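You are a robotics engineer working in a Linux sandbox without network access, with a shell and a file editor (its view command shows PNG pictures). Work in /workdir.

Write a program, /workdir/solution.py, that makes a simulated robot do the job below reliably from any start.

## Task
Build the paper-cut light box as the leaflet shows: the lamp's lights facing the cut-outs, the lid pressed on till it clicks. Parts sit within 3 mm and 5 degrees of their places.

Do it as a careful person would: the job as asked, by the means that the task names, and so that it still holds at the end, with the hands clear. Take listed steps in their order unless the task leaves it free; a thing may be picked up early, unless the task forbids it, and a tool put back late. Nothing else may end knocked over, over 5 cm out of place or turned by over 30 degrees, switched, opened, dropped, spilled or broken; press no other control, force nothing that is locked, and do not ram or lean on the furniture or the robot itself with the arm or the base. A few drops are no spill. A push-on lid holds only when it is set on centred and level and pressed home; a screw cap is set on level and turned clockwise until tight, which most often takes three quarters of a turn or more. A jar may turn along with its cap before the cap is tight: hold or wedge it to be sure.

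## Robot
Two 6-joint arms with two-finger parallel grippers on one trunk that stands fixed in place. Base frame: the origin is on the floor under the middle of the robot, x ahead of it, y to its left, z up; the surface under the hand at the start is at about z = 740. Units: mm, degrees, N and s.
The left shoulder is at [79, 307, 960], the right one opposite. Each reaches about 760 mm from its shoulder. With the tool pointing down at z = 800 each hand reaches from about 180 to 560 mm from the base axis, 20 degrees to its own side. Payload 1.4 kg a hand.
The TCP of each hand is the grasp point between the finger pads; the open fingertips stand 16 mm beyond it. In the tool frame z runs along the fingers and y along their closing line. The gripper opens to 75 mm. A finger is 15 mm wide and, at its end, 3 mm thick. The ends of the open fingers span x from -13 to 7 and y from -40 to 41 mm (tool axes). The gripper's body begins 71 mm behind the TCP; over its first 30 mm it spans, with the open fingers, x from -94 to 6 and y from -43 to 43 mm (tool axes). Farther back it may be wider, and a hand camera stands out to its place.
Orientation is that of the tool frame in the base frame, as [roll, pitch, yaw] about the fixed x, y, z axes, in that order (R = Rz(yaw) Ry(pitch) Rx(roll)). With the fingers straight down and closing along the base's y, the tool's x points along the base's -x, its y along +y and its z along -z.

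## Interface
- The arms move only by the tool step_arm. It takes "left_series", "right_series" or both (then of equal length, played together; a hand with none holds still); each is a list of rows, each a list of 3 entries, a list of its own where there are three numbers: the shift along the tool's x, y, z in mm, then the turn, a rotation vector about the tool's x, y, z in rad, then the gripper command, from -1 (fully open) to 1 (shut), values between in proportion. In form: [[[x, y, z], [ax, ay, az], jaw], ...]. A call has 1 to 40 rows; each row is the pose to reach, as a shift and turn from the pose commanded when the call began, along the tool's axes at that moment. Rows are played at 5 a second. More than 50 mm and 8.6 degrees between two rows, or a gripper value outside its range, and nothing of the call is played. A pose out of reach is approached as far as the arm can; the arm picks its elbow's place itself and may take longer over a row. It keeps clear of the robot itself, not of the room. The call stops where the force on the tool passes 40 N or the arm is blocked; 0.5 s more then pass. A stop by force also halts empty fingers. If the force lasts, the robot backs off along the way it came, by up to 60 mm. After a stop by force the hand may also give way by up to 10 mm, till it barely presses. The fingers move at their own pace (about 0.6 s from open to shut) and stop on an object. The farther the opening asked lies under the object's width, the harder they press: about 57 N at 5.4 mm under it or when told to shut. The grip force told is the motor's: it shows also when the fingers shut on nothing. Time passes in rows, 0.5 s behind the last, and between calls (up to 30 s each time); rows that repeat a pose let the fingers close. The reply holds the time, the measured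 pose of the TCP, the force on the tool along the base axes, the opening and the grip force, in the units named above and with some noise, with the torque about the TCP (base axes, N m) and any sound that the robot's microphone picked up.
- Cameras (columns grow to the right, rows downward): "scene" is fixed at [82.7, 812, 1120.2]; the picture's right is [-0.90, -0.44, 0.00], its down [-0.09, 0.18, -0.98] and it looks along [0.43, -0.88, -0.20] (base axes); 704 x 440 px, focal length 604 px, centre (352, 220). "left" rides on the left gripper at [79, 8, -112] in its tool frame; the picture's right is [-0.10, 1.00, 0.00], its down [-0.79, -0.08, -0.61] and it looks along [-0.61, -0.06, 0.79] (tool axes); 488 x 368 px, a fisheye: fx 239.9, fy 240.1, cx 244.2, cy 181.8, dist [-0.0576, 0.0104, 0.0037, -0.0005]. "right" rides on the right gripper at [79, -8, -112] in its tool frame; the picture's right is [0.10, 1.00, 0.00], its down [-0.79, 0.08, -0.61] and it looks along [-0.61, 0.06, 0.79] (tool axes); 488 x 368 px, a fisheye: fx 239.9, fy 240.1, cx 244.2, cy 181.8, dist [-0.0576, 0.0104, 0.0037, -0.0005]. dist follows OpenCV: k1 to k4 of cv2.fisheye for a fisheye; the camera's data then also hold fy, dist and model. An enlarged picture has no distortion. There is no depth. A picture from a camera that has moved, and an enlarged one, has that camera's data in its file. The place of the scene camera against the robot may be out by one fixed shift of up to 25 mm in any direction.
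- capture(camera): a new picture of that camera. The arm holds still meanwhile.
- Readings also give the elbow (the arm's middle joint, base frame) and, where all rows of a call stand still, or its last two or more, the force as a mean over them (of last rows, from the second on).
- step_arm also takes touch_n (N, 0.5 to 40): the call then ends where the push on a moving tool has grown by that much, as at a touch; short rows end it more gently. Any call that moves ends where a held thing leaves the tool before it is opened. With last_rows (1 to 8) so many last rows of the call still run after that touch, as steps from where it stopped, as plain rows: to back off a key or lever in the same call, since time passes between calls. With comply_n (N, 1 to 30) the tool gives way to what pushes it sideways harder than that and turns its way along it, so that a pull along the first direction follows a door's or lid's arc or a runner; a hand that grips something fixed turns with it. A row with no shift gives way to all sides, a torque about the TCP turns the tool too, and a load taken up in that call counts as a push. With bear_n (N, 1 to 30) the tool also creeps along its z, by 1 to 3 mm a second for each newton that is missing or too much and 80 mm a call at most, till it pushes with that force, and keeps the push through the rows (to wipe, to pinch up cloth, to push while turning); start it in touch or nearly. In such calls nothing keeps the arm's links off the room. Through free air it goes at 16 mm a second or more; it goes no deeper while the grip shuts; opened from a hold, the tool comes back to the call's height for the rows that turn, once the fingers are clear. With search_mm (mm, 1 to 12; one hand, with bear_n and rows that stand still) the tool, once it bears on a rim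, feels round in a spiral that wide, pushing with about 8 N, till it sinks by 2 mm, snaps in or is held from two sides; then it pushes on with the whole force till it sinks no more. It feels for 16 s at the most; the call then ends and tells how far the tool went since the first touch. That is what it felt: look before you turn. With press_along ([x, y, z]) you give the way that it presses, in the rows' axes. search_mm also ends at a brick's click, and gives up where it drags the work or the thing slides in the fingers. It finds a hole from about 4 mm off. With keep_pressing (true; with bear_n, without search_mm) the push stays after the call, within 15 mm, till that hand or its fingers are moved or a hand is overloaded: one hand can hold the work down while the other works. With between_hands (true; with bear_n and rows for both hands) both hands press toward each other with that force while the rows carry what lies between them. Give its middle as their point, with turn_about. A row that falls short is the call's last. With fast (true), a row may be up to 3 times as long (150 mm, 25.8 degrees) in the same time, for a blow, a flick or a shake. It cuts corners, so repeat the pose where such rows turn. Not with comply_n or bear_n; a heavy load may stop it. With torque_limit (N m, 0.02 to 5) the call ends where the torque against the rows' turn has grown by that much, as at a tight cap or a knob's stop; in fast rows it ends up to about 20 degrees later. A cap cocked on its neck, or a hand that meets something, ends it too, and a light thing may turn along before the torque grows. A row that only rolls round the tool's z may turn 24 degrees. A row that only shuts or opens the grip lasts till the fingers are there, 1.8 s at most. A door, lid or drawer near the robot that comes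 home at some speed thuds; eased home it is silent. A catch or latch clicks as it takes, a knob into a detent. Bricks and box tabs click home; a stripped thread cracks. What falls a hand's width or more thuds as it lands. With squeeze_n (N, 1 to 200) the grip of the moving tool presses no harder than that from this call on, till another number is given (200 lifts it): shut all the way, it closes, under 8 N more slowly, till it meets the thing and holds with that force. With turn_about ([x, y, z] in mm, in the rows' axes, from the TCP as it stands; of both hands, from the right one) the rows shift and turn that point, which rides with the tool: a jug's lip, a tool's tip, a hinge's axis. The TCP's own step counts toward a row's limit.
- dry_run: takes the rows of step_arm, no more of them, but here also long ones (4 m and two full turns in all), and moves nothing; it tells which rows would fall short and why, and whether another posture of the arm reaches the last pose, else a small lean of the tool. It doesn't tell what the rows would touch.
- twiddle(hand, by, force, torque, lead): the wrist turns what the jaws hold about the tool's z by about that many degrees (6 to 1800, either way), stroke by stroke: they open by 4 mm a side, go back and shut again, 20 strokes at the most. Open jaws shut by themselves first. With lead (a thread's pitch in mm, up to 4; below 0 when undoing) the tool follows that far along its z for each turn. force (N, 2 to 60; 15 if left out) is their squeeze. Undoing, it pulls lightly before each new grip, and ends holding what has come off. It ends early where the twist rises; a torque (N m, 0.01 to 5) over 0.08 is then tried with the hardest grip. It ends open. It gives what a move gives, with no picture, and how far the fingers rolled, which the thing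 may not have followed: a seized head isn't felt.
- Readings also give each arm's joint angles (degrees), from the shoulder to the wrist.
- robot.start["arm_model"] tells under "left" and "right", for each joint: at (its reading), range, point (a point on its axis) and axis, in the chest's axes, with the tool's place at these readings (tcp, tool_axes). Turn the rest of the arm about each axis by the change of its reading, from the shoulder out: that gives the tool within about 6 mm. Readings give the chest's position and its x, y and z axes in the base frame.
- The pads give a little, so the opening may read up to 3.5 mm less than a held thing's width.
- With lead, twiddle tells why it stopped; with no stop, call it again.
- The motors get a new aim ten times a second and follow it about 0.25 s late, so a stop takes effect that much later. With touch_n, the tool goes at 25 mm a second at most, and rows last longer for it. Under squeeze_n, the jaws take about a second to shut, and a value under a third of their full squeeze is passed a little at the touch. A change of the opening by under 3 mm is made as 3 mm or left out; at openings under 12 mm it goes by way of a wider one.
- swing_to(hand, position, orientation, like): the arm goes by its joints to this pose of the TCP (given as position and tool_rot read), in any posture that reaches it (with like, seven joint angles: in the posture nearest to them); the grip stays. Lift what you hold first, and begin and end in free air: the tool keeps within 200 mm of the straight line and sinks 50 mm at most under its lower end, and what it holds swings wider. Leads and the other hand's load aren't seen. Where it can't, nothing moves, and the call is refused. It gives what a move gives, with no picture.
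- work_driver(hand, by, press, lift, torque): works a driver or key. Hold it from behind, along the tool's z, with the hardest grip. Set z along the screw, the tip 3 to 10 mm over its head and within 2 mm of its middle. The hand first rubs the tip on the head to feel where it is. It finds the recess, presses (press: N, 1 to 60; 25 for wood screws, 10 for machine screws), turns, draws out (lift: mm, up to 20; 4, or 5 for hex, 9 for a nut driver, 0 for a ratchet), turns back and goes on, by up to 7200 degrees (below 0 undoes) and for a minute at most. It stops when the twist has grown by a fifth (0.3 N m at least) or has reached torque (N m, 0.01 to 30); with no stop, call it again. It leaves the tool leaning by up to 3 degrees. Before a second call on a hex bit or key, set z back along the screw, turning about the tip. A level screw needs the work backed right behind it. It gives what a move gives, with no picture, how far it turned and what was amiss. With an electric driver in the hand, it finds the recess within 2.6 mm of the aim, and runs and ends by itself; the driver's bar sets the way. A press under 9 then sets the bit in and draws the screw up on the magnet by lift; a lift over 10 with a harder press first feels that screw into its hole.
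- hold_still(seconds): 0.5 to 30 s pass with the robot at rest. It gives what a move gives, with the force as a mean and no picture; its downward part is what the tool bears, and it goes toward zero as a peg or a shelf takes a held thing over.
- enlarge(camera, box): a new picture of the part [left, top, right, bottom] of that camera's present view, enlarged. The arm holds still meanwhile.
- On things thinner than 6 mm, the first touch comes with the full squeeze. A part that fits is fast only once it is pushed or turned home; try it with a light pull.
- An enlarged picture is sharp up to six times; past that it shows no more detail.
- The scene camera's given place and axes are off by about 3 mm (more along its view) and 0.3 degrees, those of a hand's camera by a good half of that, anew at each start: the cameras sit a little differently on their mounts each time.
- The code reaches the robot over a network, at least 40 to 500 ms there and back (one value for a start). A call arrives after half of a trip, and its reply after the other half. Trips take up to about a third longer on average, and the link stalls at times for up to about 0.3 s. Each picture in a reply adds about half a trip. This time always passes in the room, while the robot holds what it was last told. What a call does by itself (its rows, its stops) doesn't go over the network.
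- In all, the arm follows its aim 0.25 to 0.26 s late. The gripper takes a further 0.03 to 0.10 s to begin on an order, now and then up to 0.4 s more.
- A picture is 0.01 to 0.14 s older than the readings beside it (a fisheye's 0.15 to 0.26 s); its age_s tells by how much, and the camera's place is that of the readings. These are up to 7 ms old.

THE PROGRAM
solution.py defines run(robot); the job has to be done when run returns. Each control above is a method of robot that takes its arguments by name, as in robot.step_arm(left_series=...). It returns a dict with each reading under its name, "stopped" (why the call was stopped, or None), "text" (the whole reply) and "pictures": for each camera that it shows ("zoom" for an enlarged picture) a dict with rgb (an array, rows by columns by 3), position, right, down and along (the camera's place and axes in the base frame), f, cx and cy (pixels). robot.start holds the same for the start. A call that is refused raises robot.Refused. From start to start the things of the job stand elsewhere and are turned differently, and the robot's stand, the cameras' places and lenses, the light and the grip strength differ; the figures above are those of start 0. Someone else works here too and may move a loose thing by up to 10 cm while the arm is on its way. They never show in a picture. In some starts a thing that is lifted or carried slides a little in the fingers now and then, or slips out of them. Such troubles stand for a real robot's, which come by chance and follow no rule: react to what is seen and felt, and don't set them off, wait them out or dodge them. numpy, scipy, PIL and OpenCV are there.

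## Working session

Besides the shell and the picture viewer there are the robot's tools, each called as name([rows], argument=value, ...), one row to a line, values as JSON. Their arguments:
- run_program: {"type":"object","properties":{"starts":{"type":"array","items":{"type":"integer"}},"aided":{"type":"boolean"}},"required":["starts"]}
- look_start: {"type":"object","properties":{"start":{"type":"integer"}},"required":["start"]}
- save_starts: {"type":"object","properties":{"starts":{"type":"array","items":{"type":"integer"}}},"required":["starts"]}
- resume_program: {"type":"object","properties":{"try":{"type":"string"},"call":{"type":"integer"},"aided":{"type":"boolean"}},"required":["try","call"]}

Start 0 reads:
time_s: 0.0
left_position: [300.0, 402.4, 1002.8]
left_tool_rot: [179.6, -0.8, -179.4]
left_wrist_force: [0.9, -1.1, 0.3]
left_torque: [0.02, 0.03, 0.02]
left_gripper_width: 75.0
left_grip_force: 0.1
left_joint angles: [-19.6, 7.2, 0.0, 91.9, 81.5, 90.6, -19.0]
left_elbow: [110.1, 318.0, 1222.0]
right_position: [307.9, -246.2, 1004.5]
right_tool_rot: [179.5, 0.1, -179.8]
right_wrist_force: [-0.3, -0.4, -0.3]
right_torque: [0.01, -0.02, -0.01]
right_gripper_width: 75.0
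right_grip_force: 0.1
right_joint angles: [10.2, 5.3, 0.0, 93.4, 81.0, 89.5, 9.9]
right_elbow: [104.1, -291.9, 1223.1]
chest position: [-0.1, -0.0, 960.1]
chest axes: [[1.0, 0.0004, 0.0], [-0.0004, 1.0, 0.0], [0.0, 0.0, 1.0]]
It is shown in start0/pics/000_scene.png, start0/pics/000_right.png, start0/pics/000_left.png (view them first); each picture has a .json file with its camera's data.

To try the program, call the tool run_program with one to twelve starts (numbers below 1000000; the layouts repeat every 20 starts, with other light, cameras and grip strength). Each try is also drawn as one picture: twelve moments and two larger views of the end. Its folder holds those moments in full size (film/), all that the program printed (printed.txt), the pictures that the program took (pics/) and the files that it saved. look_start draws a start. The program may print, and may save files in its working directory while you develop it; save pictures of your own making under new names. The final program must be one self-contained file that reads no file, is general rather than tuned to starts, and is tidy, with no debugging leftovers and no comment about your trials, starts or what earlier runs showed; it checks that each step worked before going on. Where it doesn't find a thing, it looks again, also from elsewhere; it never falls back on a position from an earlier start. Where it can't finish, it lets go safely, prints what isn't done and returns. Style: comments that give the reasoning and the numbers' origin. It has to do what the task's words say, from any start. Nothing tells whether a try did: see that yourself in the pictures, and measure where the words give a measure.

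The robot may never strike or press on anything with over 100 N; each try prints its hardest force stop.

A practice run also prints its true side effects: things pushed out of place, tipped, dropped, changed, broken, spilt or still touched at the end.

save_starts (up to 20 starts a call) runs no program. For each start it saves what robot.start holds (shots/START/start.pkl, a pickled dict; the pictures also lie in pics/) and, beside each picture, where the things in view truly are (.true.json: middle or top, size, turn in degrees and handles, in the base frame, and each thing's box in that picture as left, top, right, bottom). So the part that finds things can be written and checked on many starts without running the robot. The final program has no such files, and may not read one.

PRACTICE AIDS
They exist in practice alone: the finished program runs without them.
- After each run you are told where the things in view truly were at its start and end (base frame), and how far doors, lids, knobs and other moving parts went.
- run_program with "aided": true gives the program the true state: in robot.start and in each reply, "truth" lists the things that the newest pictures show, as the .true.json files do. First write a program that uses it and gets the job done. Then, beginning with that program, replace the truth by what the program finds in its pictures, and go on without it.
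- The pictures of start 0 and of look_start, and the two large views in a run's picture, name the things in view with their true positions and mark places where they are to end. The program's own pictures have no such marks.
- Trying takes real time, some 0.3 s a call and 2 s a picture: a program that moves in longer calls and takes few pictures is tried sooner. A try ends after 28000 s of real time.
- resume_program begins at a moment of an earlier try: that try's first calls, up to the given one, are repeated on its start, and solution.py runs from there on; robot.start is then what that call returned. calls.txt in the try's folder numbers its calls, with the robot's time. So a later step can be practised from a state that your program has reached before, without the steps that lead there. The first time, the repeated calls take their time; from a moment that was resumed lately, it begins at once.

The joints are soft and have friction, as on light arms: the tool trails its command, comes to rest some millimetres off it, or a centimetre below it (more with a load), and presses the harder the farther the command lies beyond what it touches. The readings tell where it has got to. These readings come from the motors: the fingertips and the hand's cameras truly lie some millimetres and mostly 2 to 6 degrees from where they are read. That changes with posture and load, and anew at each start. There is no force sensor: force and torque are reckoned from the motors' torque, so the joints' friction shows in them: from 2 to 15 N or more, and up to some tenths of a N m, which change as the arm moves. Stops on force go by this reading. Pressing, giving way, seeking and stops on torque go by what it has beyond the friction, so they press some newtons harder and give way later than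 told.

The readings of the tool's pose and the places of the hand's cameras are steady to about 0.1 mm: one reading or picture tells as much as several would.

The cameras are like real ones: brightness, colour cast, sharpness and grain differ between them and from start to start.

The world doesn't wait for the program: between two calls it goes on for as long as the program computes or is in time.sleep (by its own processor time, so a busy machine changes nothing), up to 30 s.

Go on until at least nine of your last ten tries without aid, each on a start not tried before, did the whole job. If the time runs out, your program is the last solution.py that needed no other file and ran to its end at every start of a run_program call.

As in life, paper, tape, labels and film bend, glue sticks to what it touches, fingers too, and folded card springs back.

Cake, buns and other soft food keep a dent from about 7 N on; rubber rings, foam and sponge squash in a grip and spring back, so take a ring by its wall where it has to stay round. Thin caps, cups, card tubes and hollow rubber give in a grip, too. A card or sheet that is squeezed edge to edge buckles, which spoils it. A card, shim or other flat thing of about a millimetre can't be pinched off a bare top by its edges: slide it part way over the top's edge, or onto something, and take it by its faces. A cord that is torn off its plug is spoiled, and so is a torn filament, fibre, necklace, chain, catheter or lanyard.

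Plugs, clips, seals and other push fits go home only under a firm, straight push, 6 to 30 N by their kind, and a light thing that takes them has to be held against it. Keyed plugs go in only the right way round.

```bash
cd /workdir; ls -laR . | head -50; cat start0/pics/*.json; nproc; free -g; python3 -c "import cv2, scipy, numpy, sys; print(cv2.__version__, scipy.__version__, numpy.__version__, sys.version)"
```

```text
.:
total 16
drwxr-xr-x  4 agent agent 4096 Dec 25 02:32 .
drwxr-xr-x 22 root  root  4096 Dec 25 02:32 ..
drwxr-xr-x  2 agent agent 4096 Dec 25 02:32 pics
drwxr-xr-x  3 agent agent 4096 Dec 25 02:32 start0

./pics:
total 8
drwxr-xr-x 2 agent agent 4096 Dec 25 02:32 .
drwxr-xr-x 4 agent agent 4096 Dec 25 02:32 ..

./start0:
total 12
drwxr-xr-x 3 agent agent 4096 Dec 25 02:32 .
drwxr-xr-x 4 agent agent 4096 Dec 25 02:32 ..
drwxr-xr-x 2 agent agent 4096 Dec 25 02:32 pics

./start0/pics:
total 984
drwxr-xr-x 2 agent agent   4096 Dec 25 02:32 .
drwxr-xr-x 3 agent agent   4096 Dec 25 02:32 ..
-rw-r--r-- 1 agent agent    274 Jan  1  1970 000_left.json
-rw-r--r-- 1 agent agent 298371 Jan  1  1970 000_left.png
-rw-r--r-- 1 agent agent    274 Jan  1  1970 000_right.json
-rw-r--r-- 1 agent agent 234672 Jan  1  1970 000_right.png
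-rw-r--r-- 1 agent agent    196 Jan  1  1970 000_scene.json
-rw-r--r-- 1 agent agent 448032 Jan  1  1970 000_scene.png
{"position": [221.7, 408.1, 1116.3], "right": [0.0865, 0.9963, 0.0023], "down": [0.7968, -0.0707, 0.6002], "along": [0.5981, -0.0501, -0.7999], "f": 239.9, "cx": 244.2, "cy": 181.8, "fy": 240.1, "dist": [-0.0576, 0.0104, 0.0037, -0.0005], "model": "fisheye", "age_s": 0.221}{"position": [228.8, -255.8, 1117.0], "right": [-0.1029, 0.9947, 0.0067], "down": [0.7861, 0.0772, 0.6132], "along": [0.6094, 0.0684, -0.7899], "f": 239.9, "cx": 244.2, "cy": 181.8, "fy": 240.1, "dist": [-0.0576, 0.0104, 0.0037, -0.0005], "model": "fisheye", "age_s": 0.189}{"position": [82.7, 812.0, 1120.2], "right": [-0.9003, -0.4352, 0.0], "down": [-0.0852, 0.1763, -0.9807], "along": [0.4268, -0.8829, -0.1958], "f": 604.4, "cx": 352.0, "cy": 220.0, "age_s": 0.031}2
               total        used        free      shared  buff/cache   available
Mem:               3           0           3           0           0           3
Swap:              0           0           0
4.12.0 1.16.1 2.3.5 3.13.15 (main, Aug  5 2026, 12:25:43) [GCC 15.3.0]
```

View /workdir/start0/pics/000_scene.png

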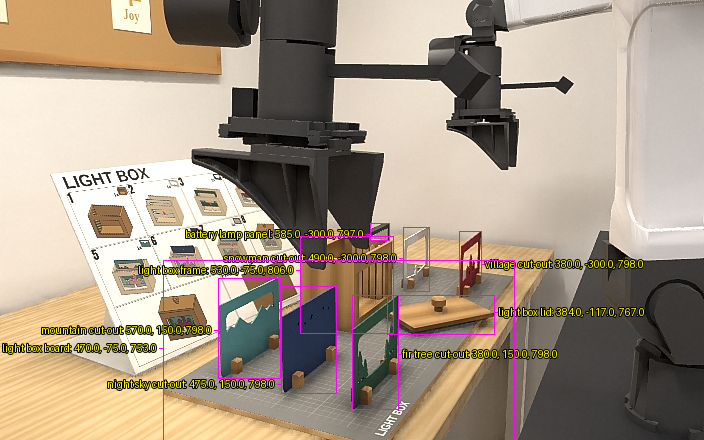

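View /workdir/start0/pics/000_right.png

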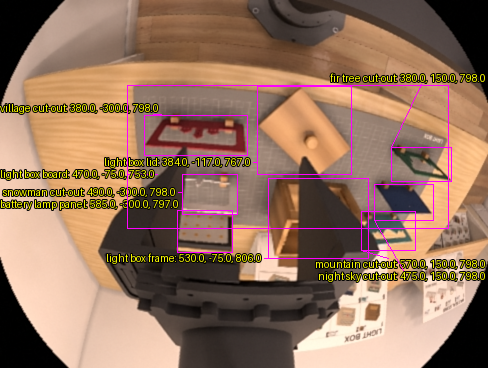

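View /workdir/start0/pics/000_left.png

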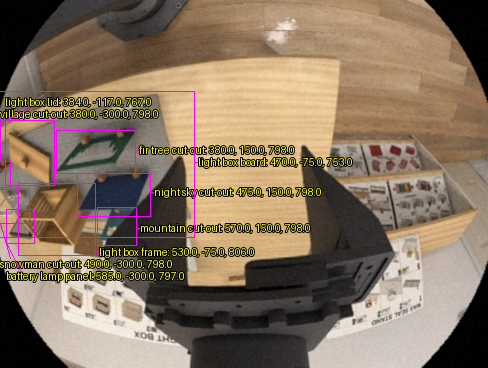

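save_starts(starts=[0,1,2,3,4,5,6,7,8,9,10,11,12,13,14,15,16,17,18,19])

```text
shots/0: start.pkl, pics/000_scene.true.json, pics/000_right.true.json, pics/000_left.true.json
shots/1: start.pkl, pics/000_scene.true.json, pics/000_right.true.json, pics/000_left.true.json
shots/2: start.pkl, pics/000_scene.true.json, pics/000_right.true.json, pics/000_left.true.json
shots/3: start.pkl, pics/000_scene.true.json, pics/000_right.true.json, pics/000_left.true.json
shots/4: start.pkl, pics/000_scene.true.json, pics/000_right.true.json, pics/000_left.true.json
shots/5: start.pkl, pics/000_scene.true.json, pics/000_right.true.json, pics/000_left.true.json
shots/6: start.pkl, pics/000_scene.true.json, pics/000_right.true.json, pics/000_left.true.json
shots/7: start.pkl, pics/000_scene.true.json, pics/000_right.true.json, pics/000_left.true.json
shots/8: start.pkl, pics/000_scene.true.json, pics/000_right.true.json, pics/000_left.true.json
shots/9: start.pkl, pics/000_scene.true.json, pics/000_right.true.json, pics/000_left.true.json
shots/10: start.pkl, pics/000_scene.true.json, pics/000_right.true.json, pics/000_left.true.json
shots/11: start.pkl, pics/000_scene.true.json, pics/000_right.true.json, pics/000_left.true.json
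shots/12: start.pkl, pics/000_scene.true.json, pics/000_right.true.json, pics/000_left.true.json
shots/13: start.pkl, pics/000_scene.true.json, pics/000_right.true.json, pics/000_left.true.json
shots/14: start.pkl, pics/000_scene.true.json, pics/000_right.true.json, pics/000_left.true.json
shots/15: start.pkl, pics/000_scene.true.json, pics/000_right.true.json, pics/000_left.true.json
shots/16: start.pkl, pics/000_scene.true.json, pics/000_right.true.json, pics/000_left.true.json
shots/17: start.pkl, pics/000_scene.true.json, pics/000_right.true.json, pics/000_left.true.json
shots/18: start.pkl, pics/000_scene.true.json, pics/000_right.true.json, pics/000_left.true.json
shots/19: start.pkl, pics/000_scene.true.json, pics/000_right.true.json, pics/000_left.true.json
```

look_start(start=1)

```text
time_s: 0.0
left_position: [265.9, 62.6, 1006.2]
left_tool_rot: [-180.0, 0.4, 179.5]
left_wrist_force: [0.0, -1.0, 0.1]
left_torque: [0.01, -0.01, 0.02]
left_gripper_width: 75.0
left_grip_force: 0.0
left_joint angles: [43.7, 16.2, 0.0, 80.0, 83.5, 90.2, 43.2]
left_elbow: [128.0, 234.8, 1214.0]
right_position: [228.8, -503.3, 1003.0]
right_tool_rot: [-179.7, -0.1, 179.6]
right_wrist_force: [-0.2, -0.6, 1.1]
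right_torque: [-0.01, -0.01, 0.0]
right_gripper_width: 75.0
right_grip_force: 0.1
right_joint angles: [-43.6, 4.9, 0.0, 94.3, 80.7, 90.3, -43.2]
right_elbow: [91.0, -329.0, 1222.9]
chest position: [0.1, 0.0, 960.0]
chest axes: [[1.0, 0.0, 0.0], [0.0, 1.0, 0.0], [0.0, 0.0, 1.0]]
pictures: runs/002_start1/pics/000_scene.png, runs/002_start1/pics/000_right.png, runs/002_start1/pics/000_left.png
```

```bash
cd /workdir; ls -R shots/0; cat shots/0/pics/000_scene.true.json; echo; cat shots/0/pics/000_right.true.json; echo; python3 -c "
import pickle
d=pickle.load(open('shots/0/start.pkl','rb'))
for k,v in d.items():
    if k=='pictures':
        for c,p in v.items(): print(c,{kk:(vv if kk!='rgb' else vv.shape) for kk,vv in p.items()})
    else: print(k,repr(v))
"
```

```text
shots/0:
pics
start.pkl

shots/0/pics:
000_left.json
000_left.png
000_left.true.json
000_right.json
000_right.png
000_right.true.json
000_scene.json
000_scene.png
000_scene.true.json
{"time_s": 0.0, "things": [{"name": "snowman cut-out", "centre": [490.0, -300.0, 798.0], "size": [139.0, 2.0, 100.0], "yaw": -90.0, "tilt": 0, "foot_top_z": [748.0, 848.0], "box": [403, 227, 429, 291]}, {"name": "fir tree cut-out", "centre": [380.0, 150.0, 798.0], "size": [139.0, 2.0, 100.0], "yaw": -90.0, "tilt": 0, "foot_top_z": [748.0, 848.0], "box": [352, 295, 398, 409]}, {"name": "village cut-out", "centre": [380.0, -300.0, 798.0], "size": [139.0, 2.0, 100.0], "yaw": -90.0, "tilt": 0, "foot_top_z": [748.0, 848.0], "box": [459, 231, 481, 297]}, {"name": "mountain cut-out", "centre": [570.0, 150.0, 798.0], "size": [139.0, 2.0, 100.0], "yaw": -90.0, "tilt": 0, "foot_top_z": [748.0, 848.0], "box": [218, 278, 280, 378]}, {"name": "night sky cut-out", "centre": [475.0, 150.0, 798.0], "size": [139.0, 2.0, 100.0], "yaw": -90.0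, "tilt": 0, "foot_top_z": [748.0, 848.0], "box": [281, 286, 336, 393]}, {"name": "battery lamp panel", "centre": [585.0, -300.0, 797.0], "size": [138.0, 15.0, 98.0], "yaw": -90.0, "tilt": 0, "foot_top_z": [748.0, 846.0], "box": [370, 223, 389, 240]}, {"name": "light box lid", "centre": [384.0, -117.0, 767.0], "size": [156.0, 96.0, 38.0], "yaw": 53.0, "tilt": 0, "foot_top_z": [748.0, 786.0], "box": [387, 295, 494, 334]}, {"name": "light box board", "centre": [470.0, -75.0, 753.0], "size": [700.0, 300.0, 26.0], "yaw": -90.0, "tilt": 0, "foot_top_z": [740.0, 766.0], "box": [163, 260, 514, 440]}, {"name": "light box frame", "centre": [530.0, -75.0, 806.0], "size": [156.0, 96.0, 116.0], "yaw": -90.0, "tilt": 0, "foot_top_z": [748.0, 864.0], "box": [300, 236, 393, 333]}]}
{"time_s": 0.0, "things": [{"name": "snowman cut-out", "centre": [490.0, -300.0, 798.0], "size": [139.0, 2.0, 100.0], "yaw": -90.0, "tilt": 0, "foot_top_z": [748.0, 848.0], "box": [182, 174, 237, 214]}, {"name": "fir tree cut-out", "centre": [380.0, 150.0, 798.0], "size": [139.0, 2.0, 100.0], "yaw": -90.0, "tilt": 0, "foot_top_z": [748.0, 848.0], "box": [391, 147, 451, 181]}, {"name": "village cut-out", "centre": [380.0, -300.0, 798.0], "size": [139.0, 2.0, 100.0], "yaw": -90.0, "tilt": 0, "foot_top_z": [748.0, 848.0], "box": [144, 115, 247, 155]}, {"name": "mountain cut-out", "centre": [570.0, 150.0, 798.0], "size": [139.0, 2.0, 100.0], "yaw": -90.0, "tilt": 0, "foot_top_z": [748.0, 848.0], "box": [361, 211, 415, 250]}, {"name": "night sky cut-out", "centre": [475.0, 150.0, 798.0], "size": [139.0, 2.0, 100.0], "yaw": -90.0, "tilt": 0, "foot_top_z": [748.0, 848.0], "box": [374, 184, 433, 220]}, {"name": "battery lamp panel", "centre": [585.0, -300.0, 797.0], "size": [138.0, 15.0, 98.0], "yaw": -90.0, "tilt":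 0, "foot_top_z": [748.0, 846.0], "box": [177, 210, 232, 252]}, {"name": "light box lid", "centre": [384.0, -117.0, 767.0], "size": [156.0, 96.0, 38.0], "yaw": 53.0, "tilt": 0, "foot_top_z": [748.0, 786.0], "box": [257, 86, 351, 174]}, {"name": "light box board", "centre": [470.0, -75.0, 753.0], "size": [700.0, 300.0, 26.0], "yaw": -90.0, "tilt": 0, "foot_top_z": [740.0, 766.0], "box": [127, 85, 448, 228]}, {"name": "light box frame", "centre": [530.0, -75.0, 806.0], "size": [156.0, 96.0, 116.0], "yaw": -90.0, "tilt": 0, "foot_top_z": [748.0, 864.0], "box": [268, 178, 368, 258]}]}
stopped None
text 'time_s: 0.0\nleft_position: [300.0, 402.4, 1002.8]\nleft_tool_rot: [179.6, -0.8, -179.4]\nleft_wrist_force: [0.9, -1.1, 0.3]\nleft_torque: [0.02, 0.03, 0.02]\nleft_gripper_width: 75.0\nleft_grip_force: 0.1\nleft_joint angles: [-19.6, 7.2, 0.0, 91.9, 81.5, 90.6, -19.0]\nleft_elbow: [110.1, 318.0, 1222.0]\nright_position: [307.9, -246.2, 1004.5]\nright_tool_rot: [179.5, 0.1, -179.8]\nright_wrist_force: [-0.3, -0.4, -0.3]\nright_torque: [0.01, -0.02, -0.01]\nright_gripper_width: 75.0\nright_grip_force: 0.1\nright_joint angles: [10.2, 5.3, 0.0, 93.4, 81.0, 89.5, 9.9]\nright_elbow: [104.1, -291.9, 1223.1]\nchest position: [-0.1, -0.0, 960.1]\nchest axes: [[1.0, 0.0004, 0.0], [-0.0004, 1.0, 0.0], [0.0, 0.0, 1.0]]'
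time_s 0.0
left_position [300.0, 402.4, 1002.8]
left_tool_rot [179.6, -0.8, -179.4]
left_wrist_force [0.9, -1.1, 0.3]
left_torque [0.02, 0.03, 0.02]
left_gripper_width 75.0
left_grip_force 0.1
left_joint angles [-19.6, 7.2, 0.0, 91.9, 81.5, 90.6, -19.0]
left_elbow [110.1, 318.0, 1222.0]
right_position [307.9, -246.2, 1004.5]
right_tool_rot [179.5, 0.1, -179.8]
right_wrist_force [-0.3, -0.4, -0.3]
right_torque [0.01, -0.02, -0.01]
right_gripper_width 75.0
right_grip_force 0.1
right_joint angles [10.2, 5.3, 0.0, 93.4, 81.0, 89.5, 9.9]
right_elbow [104.1, -291.9, 1223.1]
chest position [-0.1, -0.0, 960.1]
chest axes [[1.0, 0.0004, 0.0], [-0.0004, 1.0, 0.0], [0.0, 0.0, 1.0]]
scene {'position': array([  82.7,  812. , 1120.2]), 'right': array([-0.9003, -0.4352,  0.    ]), 'down': array([-0.0852,  0.1763, -0.9807]), 'along': array([ 0.4268, -0.8829, -0.1958]), 'f': 604.4, 'cx': 352.0, 'cy': 220.0, 'age_s': 0.031, 'rgb': (440, 704, 3)}
right {'position': array([ 228.8, -255.8, 1117. ]), 'right': array([-0.1029,  0.9947,  0.0067]), 'down': array([0.7861, 0.0772, 0.6132]), 'along': array([ 0.6094,  0.0684, -0.7899]), 'f': 239.9, 'cx': 244.2, 'cy': 181.8, 'fy': 240.1, 'dist': array([-0.0576,  0.0104,  0.0037, -0.0005]), 'model': 'fisheye', 'age_s': 0.189, 'rgb': (368, 488, 3)}
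left {'position': array([ 221.7,  408.1, 1116.3]), 'right': array([0.0865, 0.9963, 0.0023]), 'down': array([ 0.7968, -0.0707,  0.6002]), 'along': array([ 0.5981, -0.0501, -0.7999]), 'f': 239.9, 'cx': 244.2, 'cy': 181.8, 'fy': 240.1, 'dist': array([-0.0576,  0.0104,  0.0037, -0.0005]), 'model': 'fisheye', 'age_s': 0.221, 'rgb': (368, 488, 3)}
arm_model {'left': {'at': [-19.55, 7.2, 0.0, 91.91, 81.48, 90.61, -18.99], 'range': [[-148.0, 173.0], [-88.0, 118.0], [0.0, 0.0], [2.0, 175.0], [-88.0, 88.0], [2.0, 178.0], [-118.0, 118.0]], 'point': [[60.0, 300.0, -40.9], [78.9, 306.7, 0.0], [78.9, 306.7, 0.0], [110.0, 317.8, 261.9], [347.0, 401.9, 282.3], [383.4, 414.9, 207.9], [345.8, 401.9, 173.0]], 'axis': [[0.0, 0.0, -1.0], [-0.3347, 0.9423, 0.0], [0.0, 0.0, 0.0], [-0.3347, 0.9423, 0.0], [-0.3347, 0.9423, 0.0], [0.9423, 0.3347, -0.0104], [0.0134, -0.0065, 0.9999]], 'slides': [False, False, False, False, False, False, False], 'tcp': [300.0, 402.3, 42.6], 'tool_axes': [[-0.9999, -0.0098, 0.0133], [-0.0097, 0.9999, 0.0067], [-0.0134, 0.0065, -0.9999]]}, 'right': {'at': [10.15, 5.34, 0.0, 93.4, 81.05, 89.49, 9.93], 'range': [[-148.0, 173.0], [-88.0, 118.0], [0.0, 0.0], [2.0, 175.0], [-88.0, 88.0], [2.0, 178.0], [-118.0, 118.0]], 'point': [[60.0, -300.0, -40.9], [79.7, -296.4, 0.0], [79.7, -296.4, 0.0], [103.9, -292.1, 262.9], [351.2, -247.8, 284.9], [390.4, -240.8, 211.1], [351.6, -247.5, 175.6]], 'axis': [[0.0, 0.0, 1.0], [-0.1763, 0.9843, 0.0], [0.0, 0.0, 0.0], [-0.1763, 0.9843, 0.0], [-0.1763, 0.9843, 0.0], [-0.9843, -0.1763, -0.0037], [0.002, 0.0095, -1.0]], 'slides': [False, False, False, False, False, False, False], 'tcp': [307.8, -246.4, 44.5], 'tool_axes': [[-1.0, -0.0039, -0.0021], [-0.0039, 0.9999, 0.0094], [0.002, 0.0095, -1.0]]}}
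```

View /workdir/runs/002_start1/pics/000_scene.png

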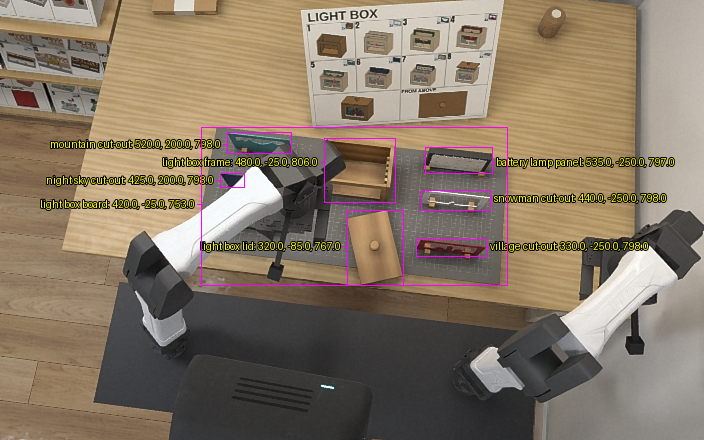

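```bash
cd /workdir; cat > survey.py <<'E'
import pickle, json, numpy as np, cv2
np.set_printoptions(precision=2,suppress=True,linewidth=200)
ims=[]
for s in range(20):
    d=pickle.load(open(f'shots/{s}/start.pkl','rb'))
    T={}
    for c in ('scene','left','right'):
        for t in json.load(open(f'shots/{s}/pics/000_{c}.true.json'))['things']:
            T[t['name']]=t
    p=d['pictures']['scene']
    print(s,'scene',p['position'],p['along'],p['f'],p['rgb'].shape,p.get('model'),'L',d['left_position'],'R',d['right_position'], d['chest position'], d['chest axes'][0])
    for c in ('left','right'):
        q=d['pictures'][c]; print('   ',c,q['rgb'].shape,q['f'],q['cx'],q['cy'],q.get('dist'))
    for n,t in sorted(T.items()): print('    ',n,t['centre'],t['size'],t['yaw'],t['tilt'], {k:v for k,v in t.items() if k not in('name','centre','size','yaw','tilt','box','foot_top_z')})
    im=cv2.resize(p['rgb'],(528,330)); cv2.putText(im,str(s),(5,25),0,1,(255,0,0),2); ims.append(im)
for k in range(2):
    g=np.vstack([np.hstack((ims[k*10:k*10+10]+[ims[0]*0]*2)[r*3:r*3+3]) for r in range(4)])
    cv2.imwrite(f'pics/survey{k}.png',g[...,::-1])
E
python3 survey.py
```

```text
0 scene [  82.7  812.  1120.2] [ 0.43 -0.88 -0.2 ] 604.4 (440, 704, 3) None L [300.0, 402.4, 1002.8] R [307.9, -246.2, 1004.5] [-0.1, -0.0, 960.1] [1.0, 0.0004, 0.0]
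    left (368, 488, 3) 239.9 244.2 181.8 [-0.06  0.01  0.   -0.  ]
    right (368, 488, 3) 239.9 244.2 181.8 [-0.06  0.01  0.   -0.  ]
     battery lamp panel [585.0, -300.0, 797.0] [138.0, 15.0, 98.0] -90.0 0 {}
     fir tree cut-out [380.0, 150.0, 798.0] [139.0, 2.0, 100.0] -90.0 0 {}
     light box board [470.0, -75.0, 753.0] [700.0, 300.0, 26.0] -90.0 0 {}
     light box frame [530.0, -75.0, 806.0] [156.0, 96.0, 116.0] -90.0 0 {}
     light box lid [384.0, -117.0, 767.0] [156.0, 96.0, 38.0] 53.0 0 {}
     mountain cut-out [570.0, 150.0, 798.0] [139.0, 2.0, 100.0] -90.0 0 {}
     night sky cut-out [475.0, 150.0, 798.0] [139.0, 2.0, 100.0] -90.0 0 {}
     snowman cut-out [490.0, -300.0, 798.0] [139.0, 2.0, 100.0] -90.0 0 {}
     village cut-out [380.0, -300.0, 798.0] [139.0, 2.0, 100.0] -90.0 0 {}
1 scene [  42.8  -80.9 2119. ] [ 0.24  0.03 -0.97] 604.4 (440, 704, 3) None L [265.9, 62.6, 1006.2] R [228.8, -503.3, 1003.0] [0.1, 0.0, 960.0] [1.0, 0.0, 0.0]
    left (368, 488, 3) 239.9 244.2 181.8 [-0.06  0.01  0.   -0.  ]
    right (368, 488, 3) 239.9 244.2 181.8 [-0.06  0.01  0.   -0.  ]
     battery lamp panel [535.0, -250.0, 797.0] [138.0, 15.0, 98.0] -90.0 0 {}
     fir tree cut-out [330.0, 200.0, 798.0] [139.0, 2.0, 100.0] -90.0 0 {}
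     light box board [420.0, -25.0, 753.0] [700.0, 300.0, 26.0] -90.0 0 {}
     light box frame [480.0, -25.0, 806.0] [156.0, 96.0, 116.0] -90.0 0 {}
     light box lid [320.0, -85.0, 767.0] [156.0, 96.0, 38.0] -161.0 0 {}
     mountain cut-out [520.0, 200.0, 798.0] [139.0, 2.0, 100.0] -90.0 0 {}
     night sky cut-out [425.0, 200.0, 798.0] [139.0, 2.0, 100.0] -90.0 0 {}
     snowman cut-out [440.0, -250.0, 798.0] [139.0, 2.0, 100.0] -90.0 0 {}
     village cut-out [330.0, -250.0, 798.0] [139.0, 2.0, 100.0] -90.0 0 {}
2 scene [-271.2  978.9 1239.2] [ 0.54 -0.8  -0.27] 604.4 (440, 704, 3) None L [303.9, 140.4, 1005.1] R [271.7, -448.1, 1000.9] [0.1, 0.1, 960.0] [1.0, 0.0, 0.0]
    left (368, 488, 3) 239.9 244.2 181.8 [-0.06  0.01  0.   -0.  ]
    right (368, 488, 3) 239.9 244.2 181.8 [-0.06  0.01  0.   -0.  ]
     battery lamp panel [535.0, -150.0, 797.0] [138.0, 15.0, 98.0] -90.0 0 {}
     fir tree cut-out [330.0, 300.0, 798.0] [139.0, 2.0, 100.0] -90.0 0 {}
     light box board [420.0, 75.0, 753.0] [700.0, 300.0, 26.0] -90.0 0 {}
     light box frame [480.0, 75.0, 806.0] [156.0, 96.0, 116.0] -90.0 0 {}
     light box leaflet [719.0, 131.0, 873.0] [420.0, 193.0, 265.0] -81.0 0 {}
     light box lid [313.0, 58.0, 767.0] [156.0, 96.0, 38.0] 91.0 0 {}
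     mountain cut-out [520.0, 300.0, 798.0] [139.0, 2.0, 100.0] -90.0 0 {}
     night sky cut-out [425.0, 300.0, 798.0] [139.0, 2.0, 100.0] -90.0 0 {}
     snowman cut-out [440.0, -150.0, 798.0] [139.0, 2.0, 100.0] -90.0 0 {}
     village cut-out [330.0, -150.0, 798.0] [139.0, 2.0, 100.0] -90.0 0 {}
3 scene [   6.7 1200.  1163.4] [ 0.36 -0.91 -0.21] 604.4 (440, 704, 3) None L [253.1, 476.2, 1001.9] R [270.8, -448.3, 1001.7] [-0.1, 0.2, 960.0] [1.0, 0.0, 0.0]
    left (368, 488, 3) 239.9 244.2 181.8 [-0.06  0.01  0.   -0.  ]
    right (368, 488, 3) 239.9 244.2 181.8 [-0.06  0.01  0.   -0.  ]
     battery lamp panel [635.0, -150.0, 797.0] [138.0, 15.0, 98.0] -90.0 0 {}
     fir tree cut-out [430.0, 300.0, 798.0] [139.0, 2.0, 100.0] -90.0 0 {}
     light box lid [450.0, 84.0, 767.0] [156.0, 96.0, 38.0] 75.0 0 {}
     mountain cut-out [620.0, 300.0, 798.0] [139.0, 2.0, 100.0] -90.0 0 {}
     night sky cut-out [525.0, 300.0, 798.0] [139.0, 2.0, 100.0] -90.0 0 {}
     snowman cut-out [540.0, -150.0, 798.0] [139.0, 2.0, 100.0] -90.0 0 {}
     village cut-out [430.0, -150.0, 798.0] [139.0, 2.0, 100.0] -90.0 0 {}
4 scene [-710.2 2304.6 2014.3] [ 0.41 -0.82 -0.4 ] 604.4 (440, 704, 3) None L [246.2, 482.6, 1000.9] R [275.4, -440.3, 1001.5] [-0.1, -0.1, 960.0] [1.0, 0.0, 0.0]
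    left (368, 488, 3) 239.9 244.2 181.8 [-0.06  0.01  0.   -0.  ]
    right (368, 488, 3) 239.9 244.2 181.8 [-0.06  0.01  0.   -0.  ]
     battery lamp panel [585.0, -150.0, 797.0] [138.0, 15.0, 98.0] -90.0 0 {}
     fir tree cut-out [380.0, 300.0, 798.0] [139.0, 2.0, 100.0] -90.0 0 {}
     light box lid [378.0, 145.0, 767.0] [156.0, 96.0, 38.0] -176.0 0 {}
     mountain cut-out [570.0, 300.0, 798.0] [139.0, 2.0, 100.0] -90.0 0 {}
     night sky cut-out [475.0, 300.0, 798.0] [139.0, 2.0, 100.0] -90.0 0 {}
     snowman cut-out [490.0, -150.0, 798.0] [139.0, 2.0, 100.0] -90.0 0 {}
     village cut-out [380.0, -150.0, 798.0] [139.0, 2.0, 100.0] -90.0 0 {}
5 scene [   3.7  993.1 1391.4] [ 0.26 -0.88 -0.41] 604.4 (440, 704, 3) None L [265.7, 52.3, 1007.0] R [284.7, -171.6, 1004.6] [-0.0, 0.1, 960.0] [1.0, 0.0004, 0.0]
    left (368, 488, 3) 239.9 244.2 181.8 [-0.06  0.01  0.   -0.  ]
    right (368, 488, 3) 239.9 244.2 181.8 [-0.06  0.01  0.   -0.  ]
     battery lamp panel [485.0, -250.0, 797.0] [138.0, 15.0, 98.0] -90.0 0 {}
     fir tree cut-out [280.0, 200.0, 798.0] [139.0, 2.0, 100.0] -90.0 0 {}
     light box board [370.0, -25.0, 753.0] [700.0, 300.0, 26.0] -90.0 0 {}
     light box frame [430.0, -25.0, 806.0] [156.0, 96.0, 116.0] -90.0 0 {}
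     light box leaflet [661.0, -55.0, 873.0] [420.0, 193.0, 265.0] -91.0 0 {}
     light box lid [290.0, -25.0, 767.0] [156.0, 96.0, 38.0] -90.0 0 {}
     mountain cut-out [470.0, 200.0, 798.0] [139.0, 2.0, 100.0] -90.0 0 {}
     night sky cut-out [375.0, 200.0, 798.0] [139.0, 2.0, 100.0] -90.0 0 {}
     snowman cut-out [390.0, -250.0, 798.0] [139.0, 2.0, 100.0] -90.0 0 {}
     village cut-out [280.0, -250.0, 798.0] [139.0, 2.0, 100.0] -90.0 0 {}
6 scene [ -63.4 1097.7 1362.3] [ 0.43 -0.83 -0.36] 604.4 (440, 704, 3) None L [271.1, 456.8, 1001.7] R [256.0, -469.7, 1003.0] [-0.1, 0.1, 960.2] [1.0, 0.0, 0.0]
    left (368, 488, 3) 239.9 244.2 181.8 [-0.06  0.01  0.   -0.  ]
    right (368, 488, 3) 239.9 244.2 181.8 [-0.06  0.01  0.   -0.  ]
     battery lamp panel [635.0, -200.0, 797.0] [138.0, 15.0, 98.0] -90.0 0 {}
     fir tree cut-out [430.0, 250.0, 798.0] [139.0, 2.0, 100.0] -90.0 0 {}
     light box lid [440.0, 25.0, 767.0] [156.0, 96.0, 38.0] -90.0 0 {}
     mountain cut-out [620.0, 250.0, 798.0] [139.0, 2.0, 100.0] -90.0 0 {}
     night sky cut-out [525.0, 250.0, 798.0] [139.0, 2.0, 100.0] -90.0 0 {}
     snowman cut-out [540.0, -200.0, 798.0] [139.0, 2.0, 100.0] -90.0 0 {}
     village cut-out [430.0, -200.0, 798.0] [139.0, 2.0, 100.0] -90.0 0 {}
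7 scene [  99.7  786.1 1149.7] [ 0.3  -0.9  -0.33] 604.4 (440, 704, 3) None L [328.2, 220.6, 1004.9] R [277.9, -443.0, 1001.1] [-0.1, -0.2, 959.9] [1.0, 0.0, 0.0]
    left (368, 488, 3) 239.9 244.2 181.8 [-0.06  0.01  0.   -0.  ]
    right (368, 488, 3) 239.9 244.2 181.8 [-0.06  0.01  0.   -0.  ]
     battery lamp panel [485.0, -150.0, 797.0] [138.0, 15.0, 98.0] -90.0 0 {}
     fir tree cut-out [280.0, 300.0, 798.0] [139.0, 2.0, 100.0] -90.0 0 {}
     light box board [370.0, 75.0, 753.0] [700.0, 300.0, 26.0] -90.0 0 {}
     light box frame [430.0, 75.0, 806.0] [156.0, 96.0, 116.0] -90.0 0 {}
     light box leaflet [681.0, 79.0, 873.0] [420.0, 193.0, 265.0] -101.0 0 {}
     light box lid [269.0, 87.0, 767.0] [156.0, 96.0, 38.0] 57.0 0 {}
     mountain cut-out [470.0, 300.0, 798.0] [139.0, 2.0, 100.0] -90.0 0 {}
     night sky cut-out [375.0, 300.0, 798.0] [139.0, 2.0, 100.0] -90.0 0 {}
     snowman cut-out [390.0, -150.0, 798.0] [139.0, 2.0, 100.0] -90.0 0 {}
     village cut-out [280.0, -150.0, 798.0] [139.0, 2.0, 100.0] -90.0 0 {}
8 scene [  70.2  698.3 1171.6] [ 0.49 -0.8  -0.33] 584.2 (440, 704, 3) None L [261.9, 78.1, 1026.2] R [255.5, -476.2, 1004.2] [-0.0, 0.1, 960.1] [1.0, 0.0004, 0.0]
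    left (368, 488, 3) 239.9 244.2 181.8 [-0.06  0.01  0.   -0.  ]
    right (368, 488, 3) 239.9 244.2 181.8 [-0.06  0.01  0.   -0.  ]
     battery lamp panel [535.0, -200.0, 797.0] [138.0, 15.0, 98.0] -90.0 0 {}
     fir tree cut-out [330.0, 250.0, 798.0] [139.0, 2.0, 100.0] -90.0 0 {}
     light box board [420.0, 25.0, 753.0] [700.0, 300.0, 26.0] -90.0 0 {}
     light box frame [480.0, 25.0, 806.0] [156.0, 96.0, 116.0] -90.0 0 {}
     light box lid [316.0, 4.0, 767.0] [156.0, 96.0, 38.0] 171.0 0 {}
     mountain cut-out [520.0, 250.0, 798.0] [139.0, 2.0, 100.0] -90.0 0 {}
     night sky cut-out [425.0, 250.0, 798.0] [139.0, 2.0, 100.0] -90.0 0 {}
     snowman cut-out [440.0, -200.0, 798.0] [139.0, 2.0, 100.0] -90.0 0 {}
     village cut-out [330.0, -200.0, 798.0] [139.0, 2.0, 100.0] -90.0 0 {}
9 scene [   1.3  723.7 1291.7] [ 0.36 -0.82 -0.44] 604.4 (440, 704, 3) None L [255.5, 98.6, 1004.6] R [283.7, -173.3, 1005.0] [-0.0, 0.1, 960.0] [1.0, 0.0004, 0.0]
    left (368, 488, 3) 239.9 244.2 181.8 [-0.06  0.01  0.   -0.  ]
    right (368, 488, 3) 239.9 244.2 181.8 [-0.06  0.01  0.   -0.  ]
     battery lamp panel [485.0, -200.0, 797.0] [138.0, 15.0, 98.0] -90.0 0 {}
     fir tree cut-out [280.0, 250.0, 798.0] [139.0, 2.0, 100.0] -90.0 0 {}
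     light box board [370.0, 25.0, 753.0] [700.0, 300.0, 26.0] -90.0 0 {}
     light box frame [430.0, 25.0, 806.0] [156.0, 96.0, 116.0] -90.0 0 {}
     light box leaflet [681.0, -65.0, 873.0] [420.0, 193.0, 265.0] -87.0 0 {}
     light box lid [290.0, 25.0, 767.0] [156.0, 96.0, 38.0] -90.0 0 {}
     mountain cut-out [470.0, 250.0, 798.0] [139.0, 2.0, 100.0] -90.0 0 {}
     night sky cut-out [375.0, 250.0, 798.0] [139.0, 2.0, 100.0] -90.0 0 {}
     snowman cut-out [390.0, -200.0, 798.0] [139.0, 2.0, 100.0] -90.0 0 {}
     village cut-out [280.0, -200.0, 798.0] [139.0, 2.0, 100.0] -90.0 0 {}
10 scene [-205.6 -562.7 1887.8] [ 0.4   0.42 -0.82] 604.4 (440, 704, 3) None L [266.4, 64.5, 1006.5] R [320.8, -230.4, 1004.8] [0.1, -0.0, 960.1] [1.0, 0.0, 0.0]
    left (368, 488, 3) 239.9 244.2 181.8 [-0.06  0.01  0.   -0.  ]
    right (368, 488, 3) 239.9 244.2 181.8 [-0.06  0.01  0.   -0.  ]
     battery lamp panel [435.0, -250.0, 797.0] [138.0, 15.0, 98.0] -90.0 0 {}
     fir tree cut-out [230.0, 200.0, 798.0] [139.0, 2.0, 100.0] -90.0 0 {}
     light box board [320.0, -25.0, 753.0] [700.0, 300.0, 26.0] -90.0 0 {}
     light box frame [380.0, -25.0, 806.0] [156.0, 96.0, 116.0] -90.0 0 {}
     light box leaflet [630.0, -91.0, 873.0] [420.0, 193.0, 265.0] -86.0 0 {}
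     light box lid [240.0, -25.0, 767.0] [156.0, 96.0, 38.0] -90.0 0 {}
     mountain cut-out [420.0, 200.0, 798.0] [139.0, 2.0, 100.0] -90.0 0 {}
     night sky cut-out [325.0, 200.0, 798.0] [139.0, 2.0, 100.0] -90.0 0 {}
     snowman cut-out [340.0, -250.0, 798.0] [139.0, 2.0, 100.0] -90.0 0 {}
     village cut-out [230.0, -250.0, 798.0] [139.0, 2.0, 100.0] -90.0 0 {}
11 scene [-166.3 1080.  1173.7] [ 0.4 -0.9 -0.2] 604.4 (440, 704, 3) None L [259.4, 87.3, 1005.8] R [289.3, -163.3, 1005.4] [-0.2, -0.0, 960.0] [1.0, 0.0004, 0.0]
    left (368, 488, 3) 239.9 244.2 181.8 [-0.06  0.01  0.   -0.  ]
    right (368, 488, 3) 239.9 244.2 181.8 [-0.06  0.01  0.   -0.  ]
     battery lamp panel [485.0, -200.0, 797.0] [138.0, 15.0, 98.0] -90.0 0 {}
     fir tree cut-out [280.0, 250.0, 798.0] [139.0, 2.0, 100.0] -90.0 0 {}
     light box board [370.0, 25.0, 753.0] [700.0, 300.0, 26.0] -90.0 0 {}
     light box frame [430.0, 25.0, 806.0] [156.0, 96.0, 116.0] -90.0 0 {}
     light box leaflet [681.0, -46.0, 873.0] [420.0, 193.0, 265.0] -83.0 0 {}
     light box lid [290.0, 25.0, 767.0] [156.0, 96.0, 38.0] -90.0 0 {}
     mountain cut-out [470.0, 250.0, 798.0] [139.0, 2.0, 100.0] -90.0 0 {}
     night sky cut-out [375.0, 250.0, 798.0] [139.0, 2.0, 100.0] -90.0 0 {}
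     snowman cut-out [390.0, -200.0, 798.0] [139.0, 2.0, 100.0] -90.0 0 {}
     village cut-out [280.0, -200.0, 798.0] [139.0, 2.0, 100.0] -90.0 0 {}
12 scene [ 156.2  746.2 1209.7] [ 0.3  -0.89 -0.35] 604.4 (440, 704, 3) None L [270.2, 39.9, 1006.7] R [334.8, -256.1, 1005.4] [0.1, -0.1, 959.9] [1.0, 0.0, 0.0]
    left (368, 488, 3) 239.9 244.2 181.8 [-0.06  0.01  0.   -0.  ]
    right (368, 488, 3) 239.9 244.2 181.8 [-0.06  0.01  0.   -0.  ]
     battery lamp panel [485.0, -250.0, 797.0] [138.0, 15.0, 98.0] -90.0 0 {}
     fir tree cut-out [280.0, 200.0, 798.0] [139.0, 2.0, 100.0] -90.0 0 {}
     light box board [370.0, -25.0, 753.0] [700.0, 300.0, 26.0] -90.0 0 {}
     light box frame [430.0, -25.0, 806.0] [156.0, 96.0, 116.0] -90.0 0 {}
     light box leaflet [637.0, 80.0, 873.0] [420.0, 193.0, 265.0] -89.0 0 {}
     light box lid [296.0, 29.0, 767.0] [156.0, 96.0, 38.0] -76.0 0 {}
     mountain cut-out [470.0, 200.0, 798.0] [139.0, 2.0, 100.0] -90.0 0 {}
     night sky cut-out [375.0, 200.0, 798.0] [139.0, 2.0, 100.0] -90.0 0 {}
     snowman cut-out [390.0, -250.0, 798.0] [139.0, 2.0, 100.0] -90.0 0 {}
     village cut-out [280.0, -250.0, 798.0] [139.0, 2.0, 100.0] -90.0 0 {}
13 scene [ 104.7  737.  1255.8] [ 0.26 -0.86 -0.45] 604.4 (440, 704, 3) None L [303.1, 137.2, 1005.3] R [287.9, -167.2, 1004.7] [-0.1, 0.0, 960.3] [1.0, 0.0004, 0.0]
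    left (368, 488, 3) 239.9 244.2 181.8 [-0.06  0.01  0.   -0.  ]
    right (368, 488, 3) 239.9 244.2 181.8 [-0.06  0.01  0.   -0.  ]
     battery lamp panel [485.0, -200.0, 797.0] [138.0, 15.0, 98.0] -90.0 0 {}
     fir tree cut-out [280.0, 250.0, 798.0] [139.0, 2.0, 100.0] -90.0 0 {}
     light box board [370.0, 25.0, 753.0] [700.0, 300.0, 26.0] -90.0 0 {}
     light box frame [430.0, 25.0, 806.0] [156.0, 96.0, 116.0] -90.0 0 {}
     light box leaflet [659.0, 60.0, 873.0] [420.0, 193.0, 265.0] -85.0 0 {}
     light box lid [290.0, 25.0, 767.0] [156.0, 96.0, 38.0] -90.0 0 {}
     mountain cut-out [470.0, 250.0, 798.0] [139.0, 2.0, 100.0] -90.0 0 {}
     night sky cut-out [375.0, 250.0, 798.0] [139.0, 2.0, 100.0] -90.0 0 {}
     snowman cut-out [390.0, -200.0, 798.0] [139.0, 2.0, 100.0] -90.0 0 {}
     village cut-out [280.0, -200.0, 798.0] [139.0, 2.0, 100.0] -90.0 0 {}
14 scene [ 255.5  895.3 1262.1] [ 0.13 -0.9  -0.41] 604.4 (440, 704, 3) None L [215.9, 494.2, 1030.9] R [294.4, -416.5, 1002.9] [-0.0, 0.1, 960.0] [1.0, 0.0, 0.0]
    left (368, 488, 3) 239.9 244.2 181.8 [-0.06  0.01  0.   -0.  ]
    right (368, 488, 3) 239.9 244.2 181.8 [-0.06  0.01  0.   -0.  ]
     battery lamp panel [535.0, -100.0, 797.0] [138.0, 15.0, 98.0] -90.0 0 {}
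     fir tree cut-out [330.0, 350.0, 798.0] [139.0, 2.0, 100.0] -90.0 0 {}
     light box lid [299.0, 163.0, 767.0] [156.0, 96.0, 38.0] -83.0 0 {}
     mountain cut-out [520.0, 350.0, 798.0] [139.0, 2.0, 100.0] -90.0 0 {}
     night sky cut-out [425.0, 350.0, 798.0] [139.0, 2.0, 100.0] -90.0 0 {}
     snowman cut-out [440.0, -100.0, 798.0] [139.0, 2.0, 100.0] -90.0 0 {}
     village cut-out [330.0, -100.0, 798.0] [139.0, 2.0, 100.0] -90.0 0 {}
15 scene [  59.1 1572.9 1197.8] [ 0.23 -0.96 -0.17] 604.4 (440, 704, 3) None L [291.4, 411.8, 1002.3] R [218.9, -503.1, 1004.1] [0.1, -0.0, 960.0] [1.0, 0.0, 0.0]
    left (368, 488, 3) 239.9 244.2 181.8 [-0.06  0.01  0.   -0.  ]
    right (368, 488, 3) 239.9 244.2 181.8 [-0.06  0.01  0.   -0.  ]
     battery lamp panel [635.0, -300.0, 797.0] [138.0, 15.0, 98.0] -90.0 0 {}
     fir tree cut-out [430.0, 150.0, 798.0] [139.0, 2.0, 100.0] -90.0 0 {}
     light box lid [410.0, -50.0, 767.0] [156.0, 96.0, 38.0] -103.0 0 {}
     mountain cut-out [620.0, 150.0, 798.0] [139.0, 2.0, 100.0] -90.0 0 {}
     night sky cut-out [525.0, 150.0, 798.0] [139.0, 2.0, 100.0] -90.0 0 {}
     snowman cut-out [540.0, -300.0, 798.0] [139.0, 2.0, 100.0] -90.0 0 {}
     village cut-out [430.0, -300.0, 798.0] [139.0, 2.0, 100.0] -90.0 0 {}
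16 scene [ 209.4  156.9 1802.1] [ 0.13 -0.15 -0.98] 402.2 (440, 704, 3) None L [270.0, 453.4, 1001.4] R [296.7, -149.0, 1005.3] [-0.1, -0.1, 959.9] [1.0, 0.0004, 0.0]
    left (368, 488, 3) 239.9 244.2 181.8 [-0.06  0.01  0.   -0.  ]
    right (368, 488, 3) 239.9 244.2 181.8 [-0.06  0.01  0.   -0.  ]
     battery lamp panel [585.0, -200.0, 797.0] [138.0, 15.0, 98.0] -90.0 0 {}
     fir tree cut-out [380.0, 250.0, 798.0] [139.0, 2.0, 100.0] -90.0 0 {}
     light box board [470.0, 25.0, 753.0] [700.0, 300.0, 26.0] -90.0 0 {}
     light box frame [530.0, 25.0, 806.0] [156.0, 96.0, 116.0] -90.0 0 {}
     light box lid [374.0, 33.0, 767.0] [156.0, 96.0, 38.0] -80.0 0 {}
     mountain cut-out [570.0, 250.0, 798.0] [139.0, 2.0, 100.0] -90.0 0 {}
     night sky cut-out [475.0, 250.0, 798.0] [139.0, 2.0, 100.0] -90.0 0 {}
     snowman cut-out [490.0, -200.0, 798.0] [139.0, 2.0, 100.0] -90.0 0 {}
     village cut-out [380.0, -200.0, 798.0] [139.0, 2.0, 100.0] -90.0 0 {}
17 scene [-412.1 2572.1 1608.7] [ 0.33 -0.91 -0.24] 604.4 (440, 704, 3) None L [252.6, 474.9, 1001.5] R [273.0, -452.0, 1003.1] [0.0, -0.1, 960.3] [1.0, 0.0004, 0.0]
    left (368, 488, 3) 239.9 244.2 181.8 [-0.06  0.01  0.   -0.  ]
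    right (368, 488, 3) 239.9 244.2 181.8 [-0.06  0.01  0.   -0.  ]
     battery lamp panel [635.0, -150.0, 797.0] [138.0, 15.0, 98.0] -90.0 0 {}
     fir tree cut-out [430.0, 300.0, 798.0] [139.0, 2.0, 100.0] -90.0 0 {}
     light box lid [440.0, 75.0, 767.0] [156.0, 96.0, 38.0] -90.0 0 {}
     mountain cut-out [620.0, 300.0, 798.0] [139.0, 2.0, 100.0] -90.0 0 {}
     night sky cut-out [525.0, 300.0, 798.0] [139.0, 2.0, 100.0] -90.0 0 {}
     snowman cut-out [540.0, -150.0, 798.0] [139.0, 2.0, 100.0] -90.0 0 {}
     village cut-out [430.0, -150.0, 798.0] [139.0, 2.0, 100.0] -90.0 0 {}
18 scene [  83.1  729.2 1179.6] [ 0.29 -0.88 -0.36] 604.4 (440, 704, 3) None L [304.9, 133.5, 1005.5] R [256.5, -468.4, 1025.5] [-0.0, 0.1, 960.0] [1.0, 0.0, 0.0]
    left (368, 488, 3) 239.9 244.2 181.8 [-0.06  0.01  0.   -0.  ]
    right (368, 488, 3) 239.9 244.2 181.8 [-0.06  0.01  0.   -0.  ]
     battery lamp panel [485.0, -200.0, 797.0] [138.0, 15.0, 98.0] -90.0 0 {}
     fir tree cut-out [280.0, 250.0, 798.0] [139.0, 2.0, 100.0] -90.0 0 {}
     light box board [370.0, 25.0, 753.0] [700.0, 300.0, 26.0] -90.0 0 {}
     light box frame [430.0, 25.0, 806.0] [156.0, 96.0, 116.0] -90.0 0 {}
     light box leaflet [685.0, 4.0, 873.0] [420.0, 193.0, 265.0] -92.0 0 {}
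     light box lid [278.0, 59.0, 767.0] [156.0, 96.0, 38.0] -144.0 0 {}
     mountain cut-out [470.0, 250.0, 798.0] [139.0, 2.0, 100.0] -90.0 0 {}
     night sky cut-out [375.0, 250.0, 798.0] [139.0, 2.0, 100.0] -90.0 0 {}
     snowman cut-out [390.0, -200.0, 798.0] [139.0, 2.0, 100.0] -90.0 0 {}
     village cut-out [280.0, -200.0, 798.0] [139.0, 2.0, 100.0] -90.0 0 {}
19 scene [  68.   112.1 1757.2] [ 0.23 -0.25 -0.94] 554.5 (440, 704, 3) None L [305.9, 300.1, 1000.8] R [277.8, -279.7, 1004.2] [0.0, -0.0, 960.1] [1.0, 0.0, 0.0]
    left (368, 488, 3) 239.9 244.2 181.8 [-0.06  0.01  0.   -0.  ]
    right (368, 488, 3) 239.9 244.2 181.8 [-0.06  0.01  0.   -0.  ]
     battery lamp panel [485.0, -300.0, 797.0] [138.0, 15.0, 98.0] -90.0 0 {}
     fir tree cut-out [280.0, 150.0, 798.0] [139.0, 2.0, 100.0] -90.0 0 {}
     light box board [370.0, -75.0, 753.0] [700.0, 300.0, 26.0] -90.0 0 {}
     light box frame [430.0, -75.0, 806.0] [156.0, 96.0, 116.0] -90.0 0 {}
     light box lid [275.0, -119.0, 767.0] [156.0, 96.0, 38.0] -98.0 0 {}
     mountain cut-out [470.0, 150.0, 798.0] [139.0, 2.0, 100.0] -90.0 0 {}
     night sky cut-out [375.0, 150.0, 798.0] [139.0, 2.0, 100.0] -90.0 0 {}
     snowman cut-out [390.0, -300.0, 798.0] [139.0, 2.0, 100.0] -90.0 0 {}
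     village cut-out [280.0, -300.0, 798.0] [139.0, 2.0, 100.0] -90.0 0 {}
```

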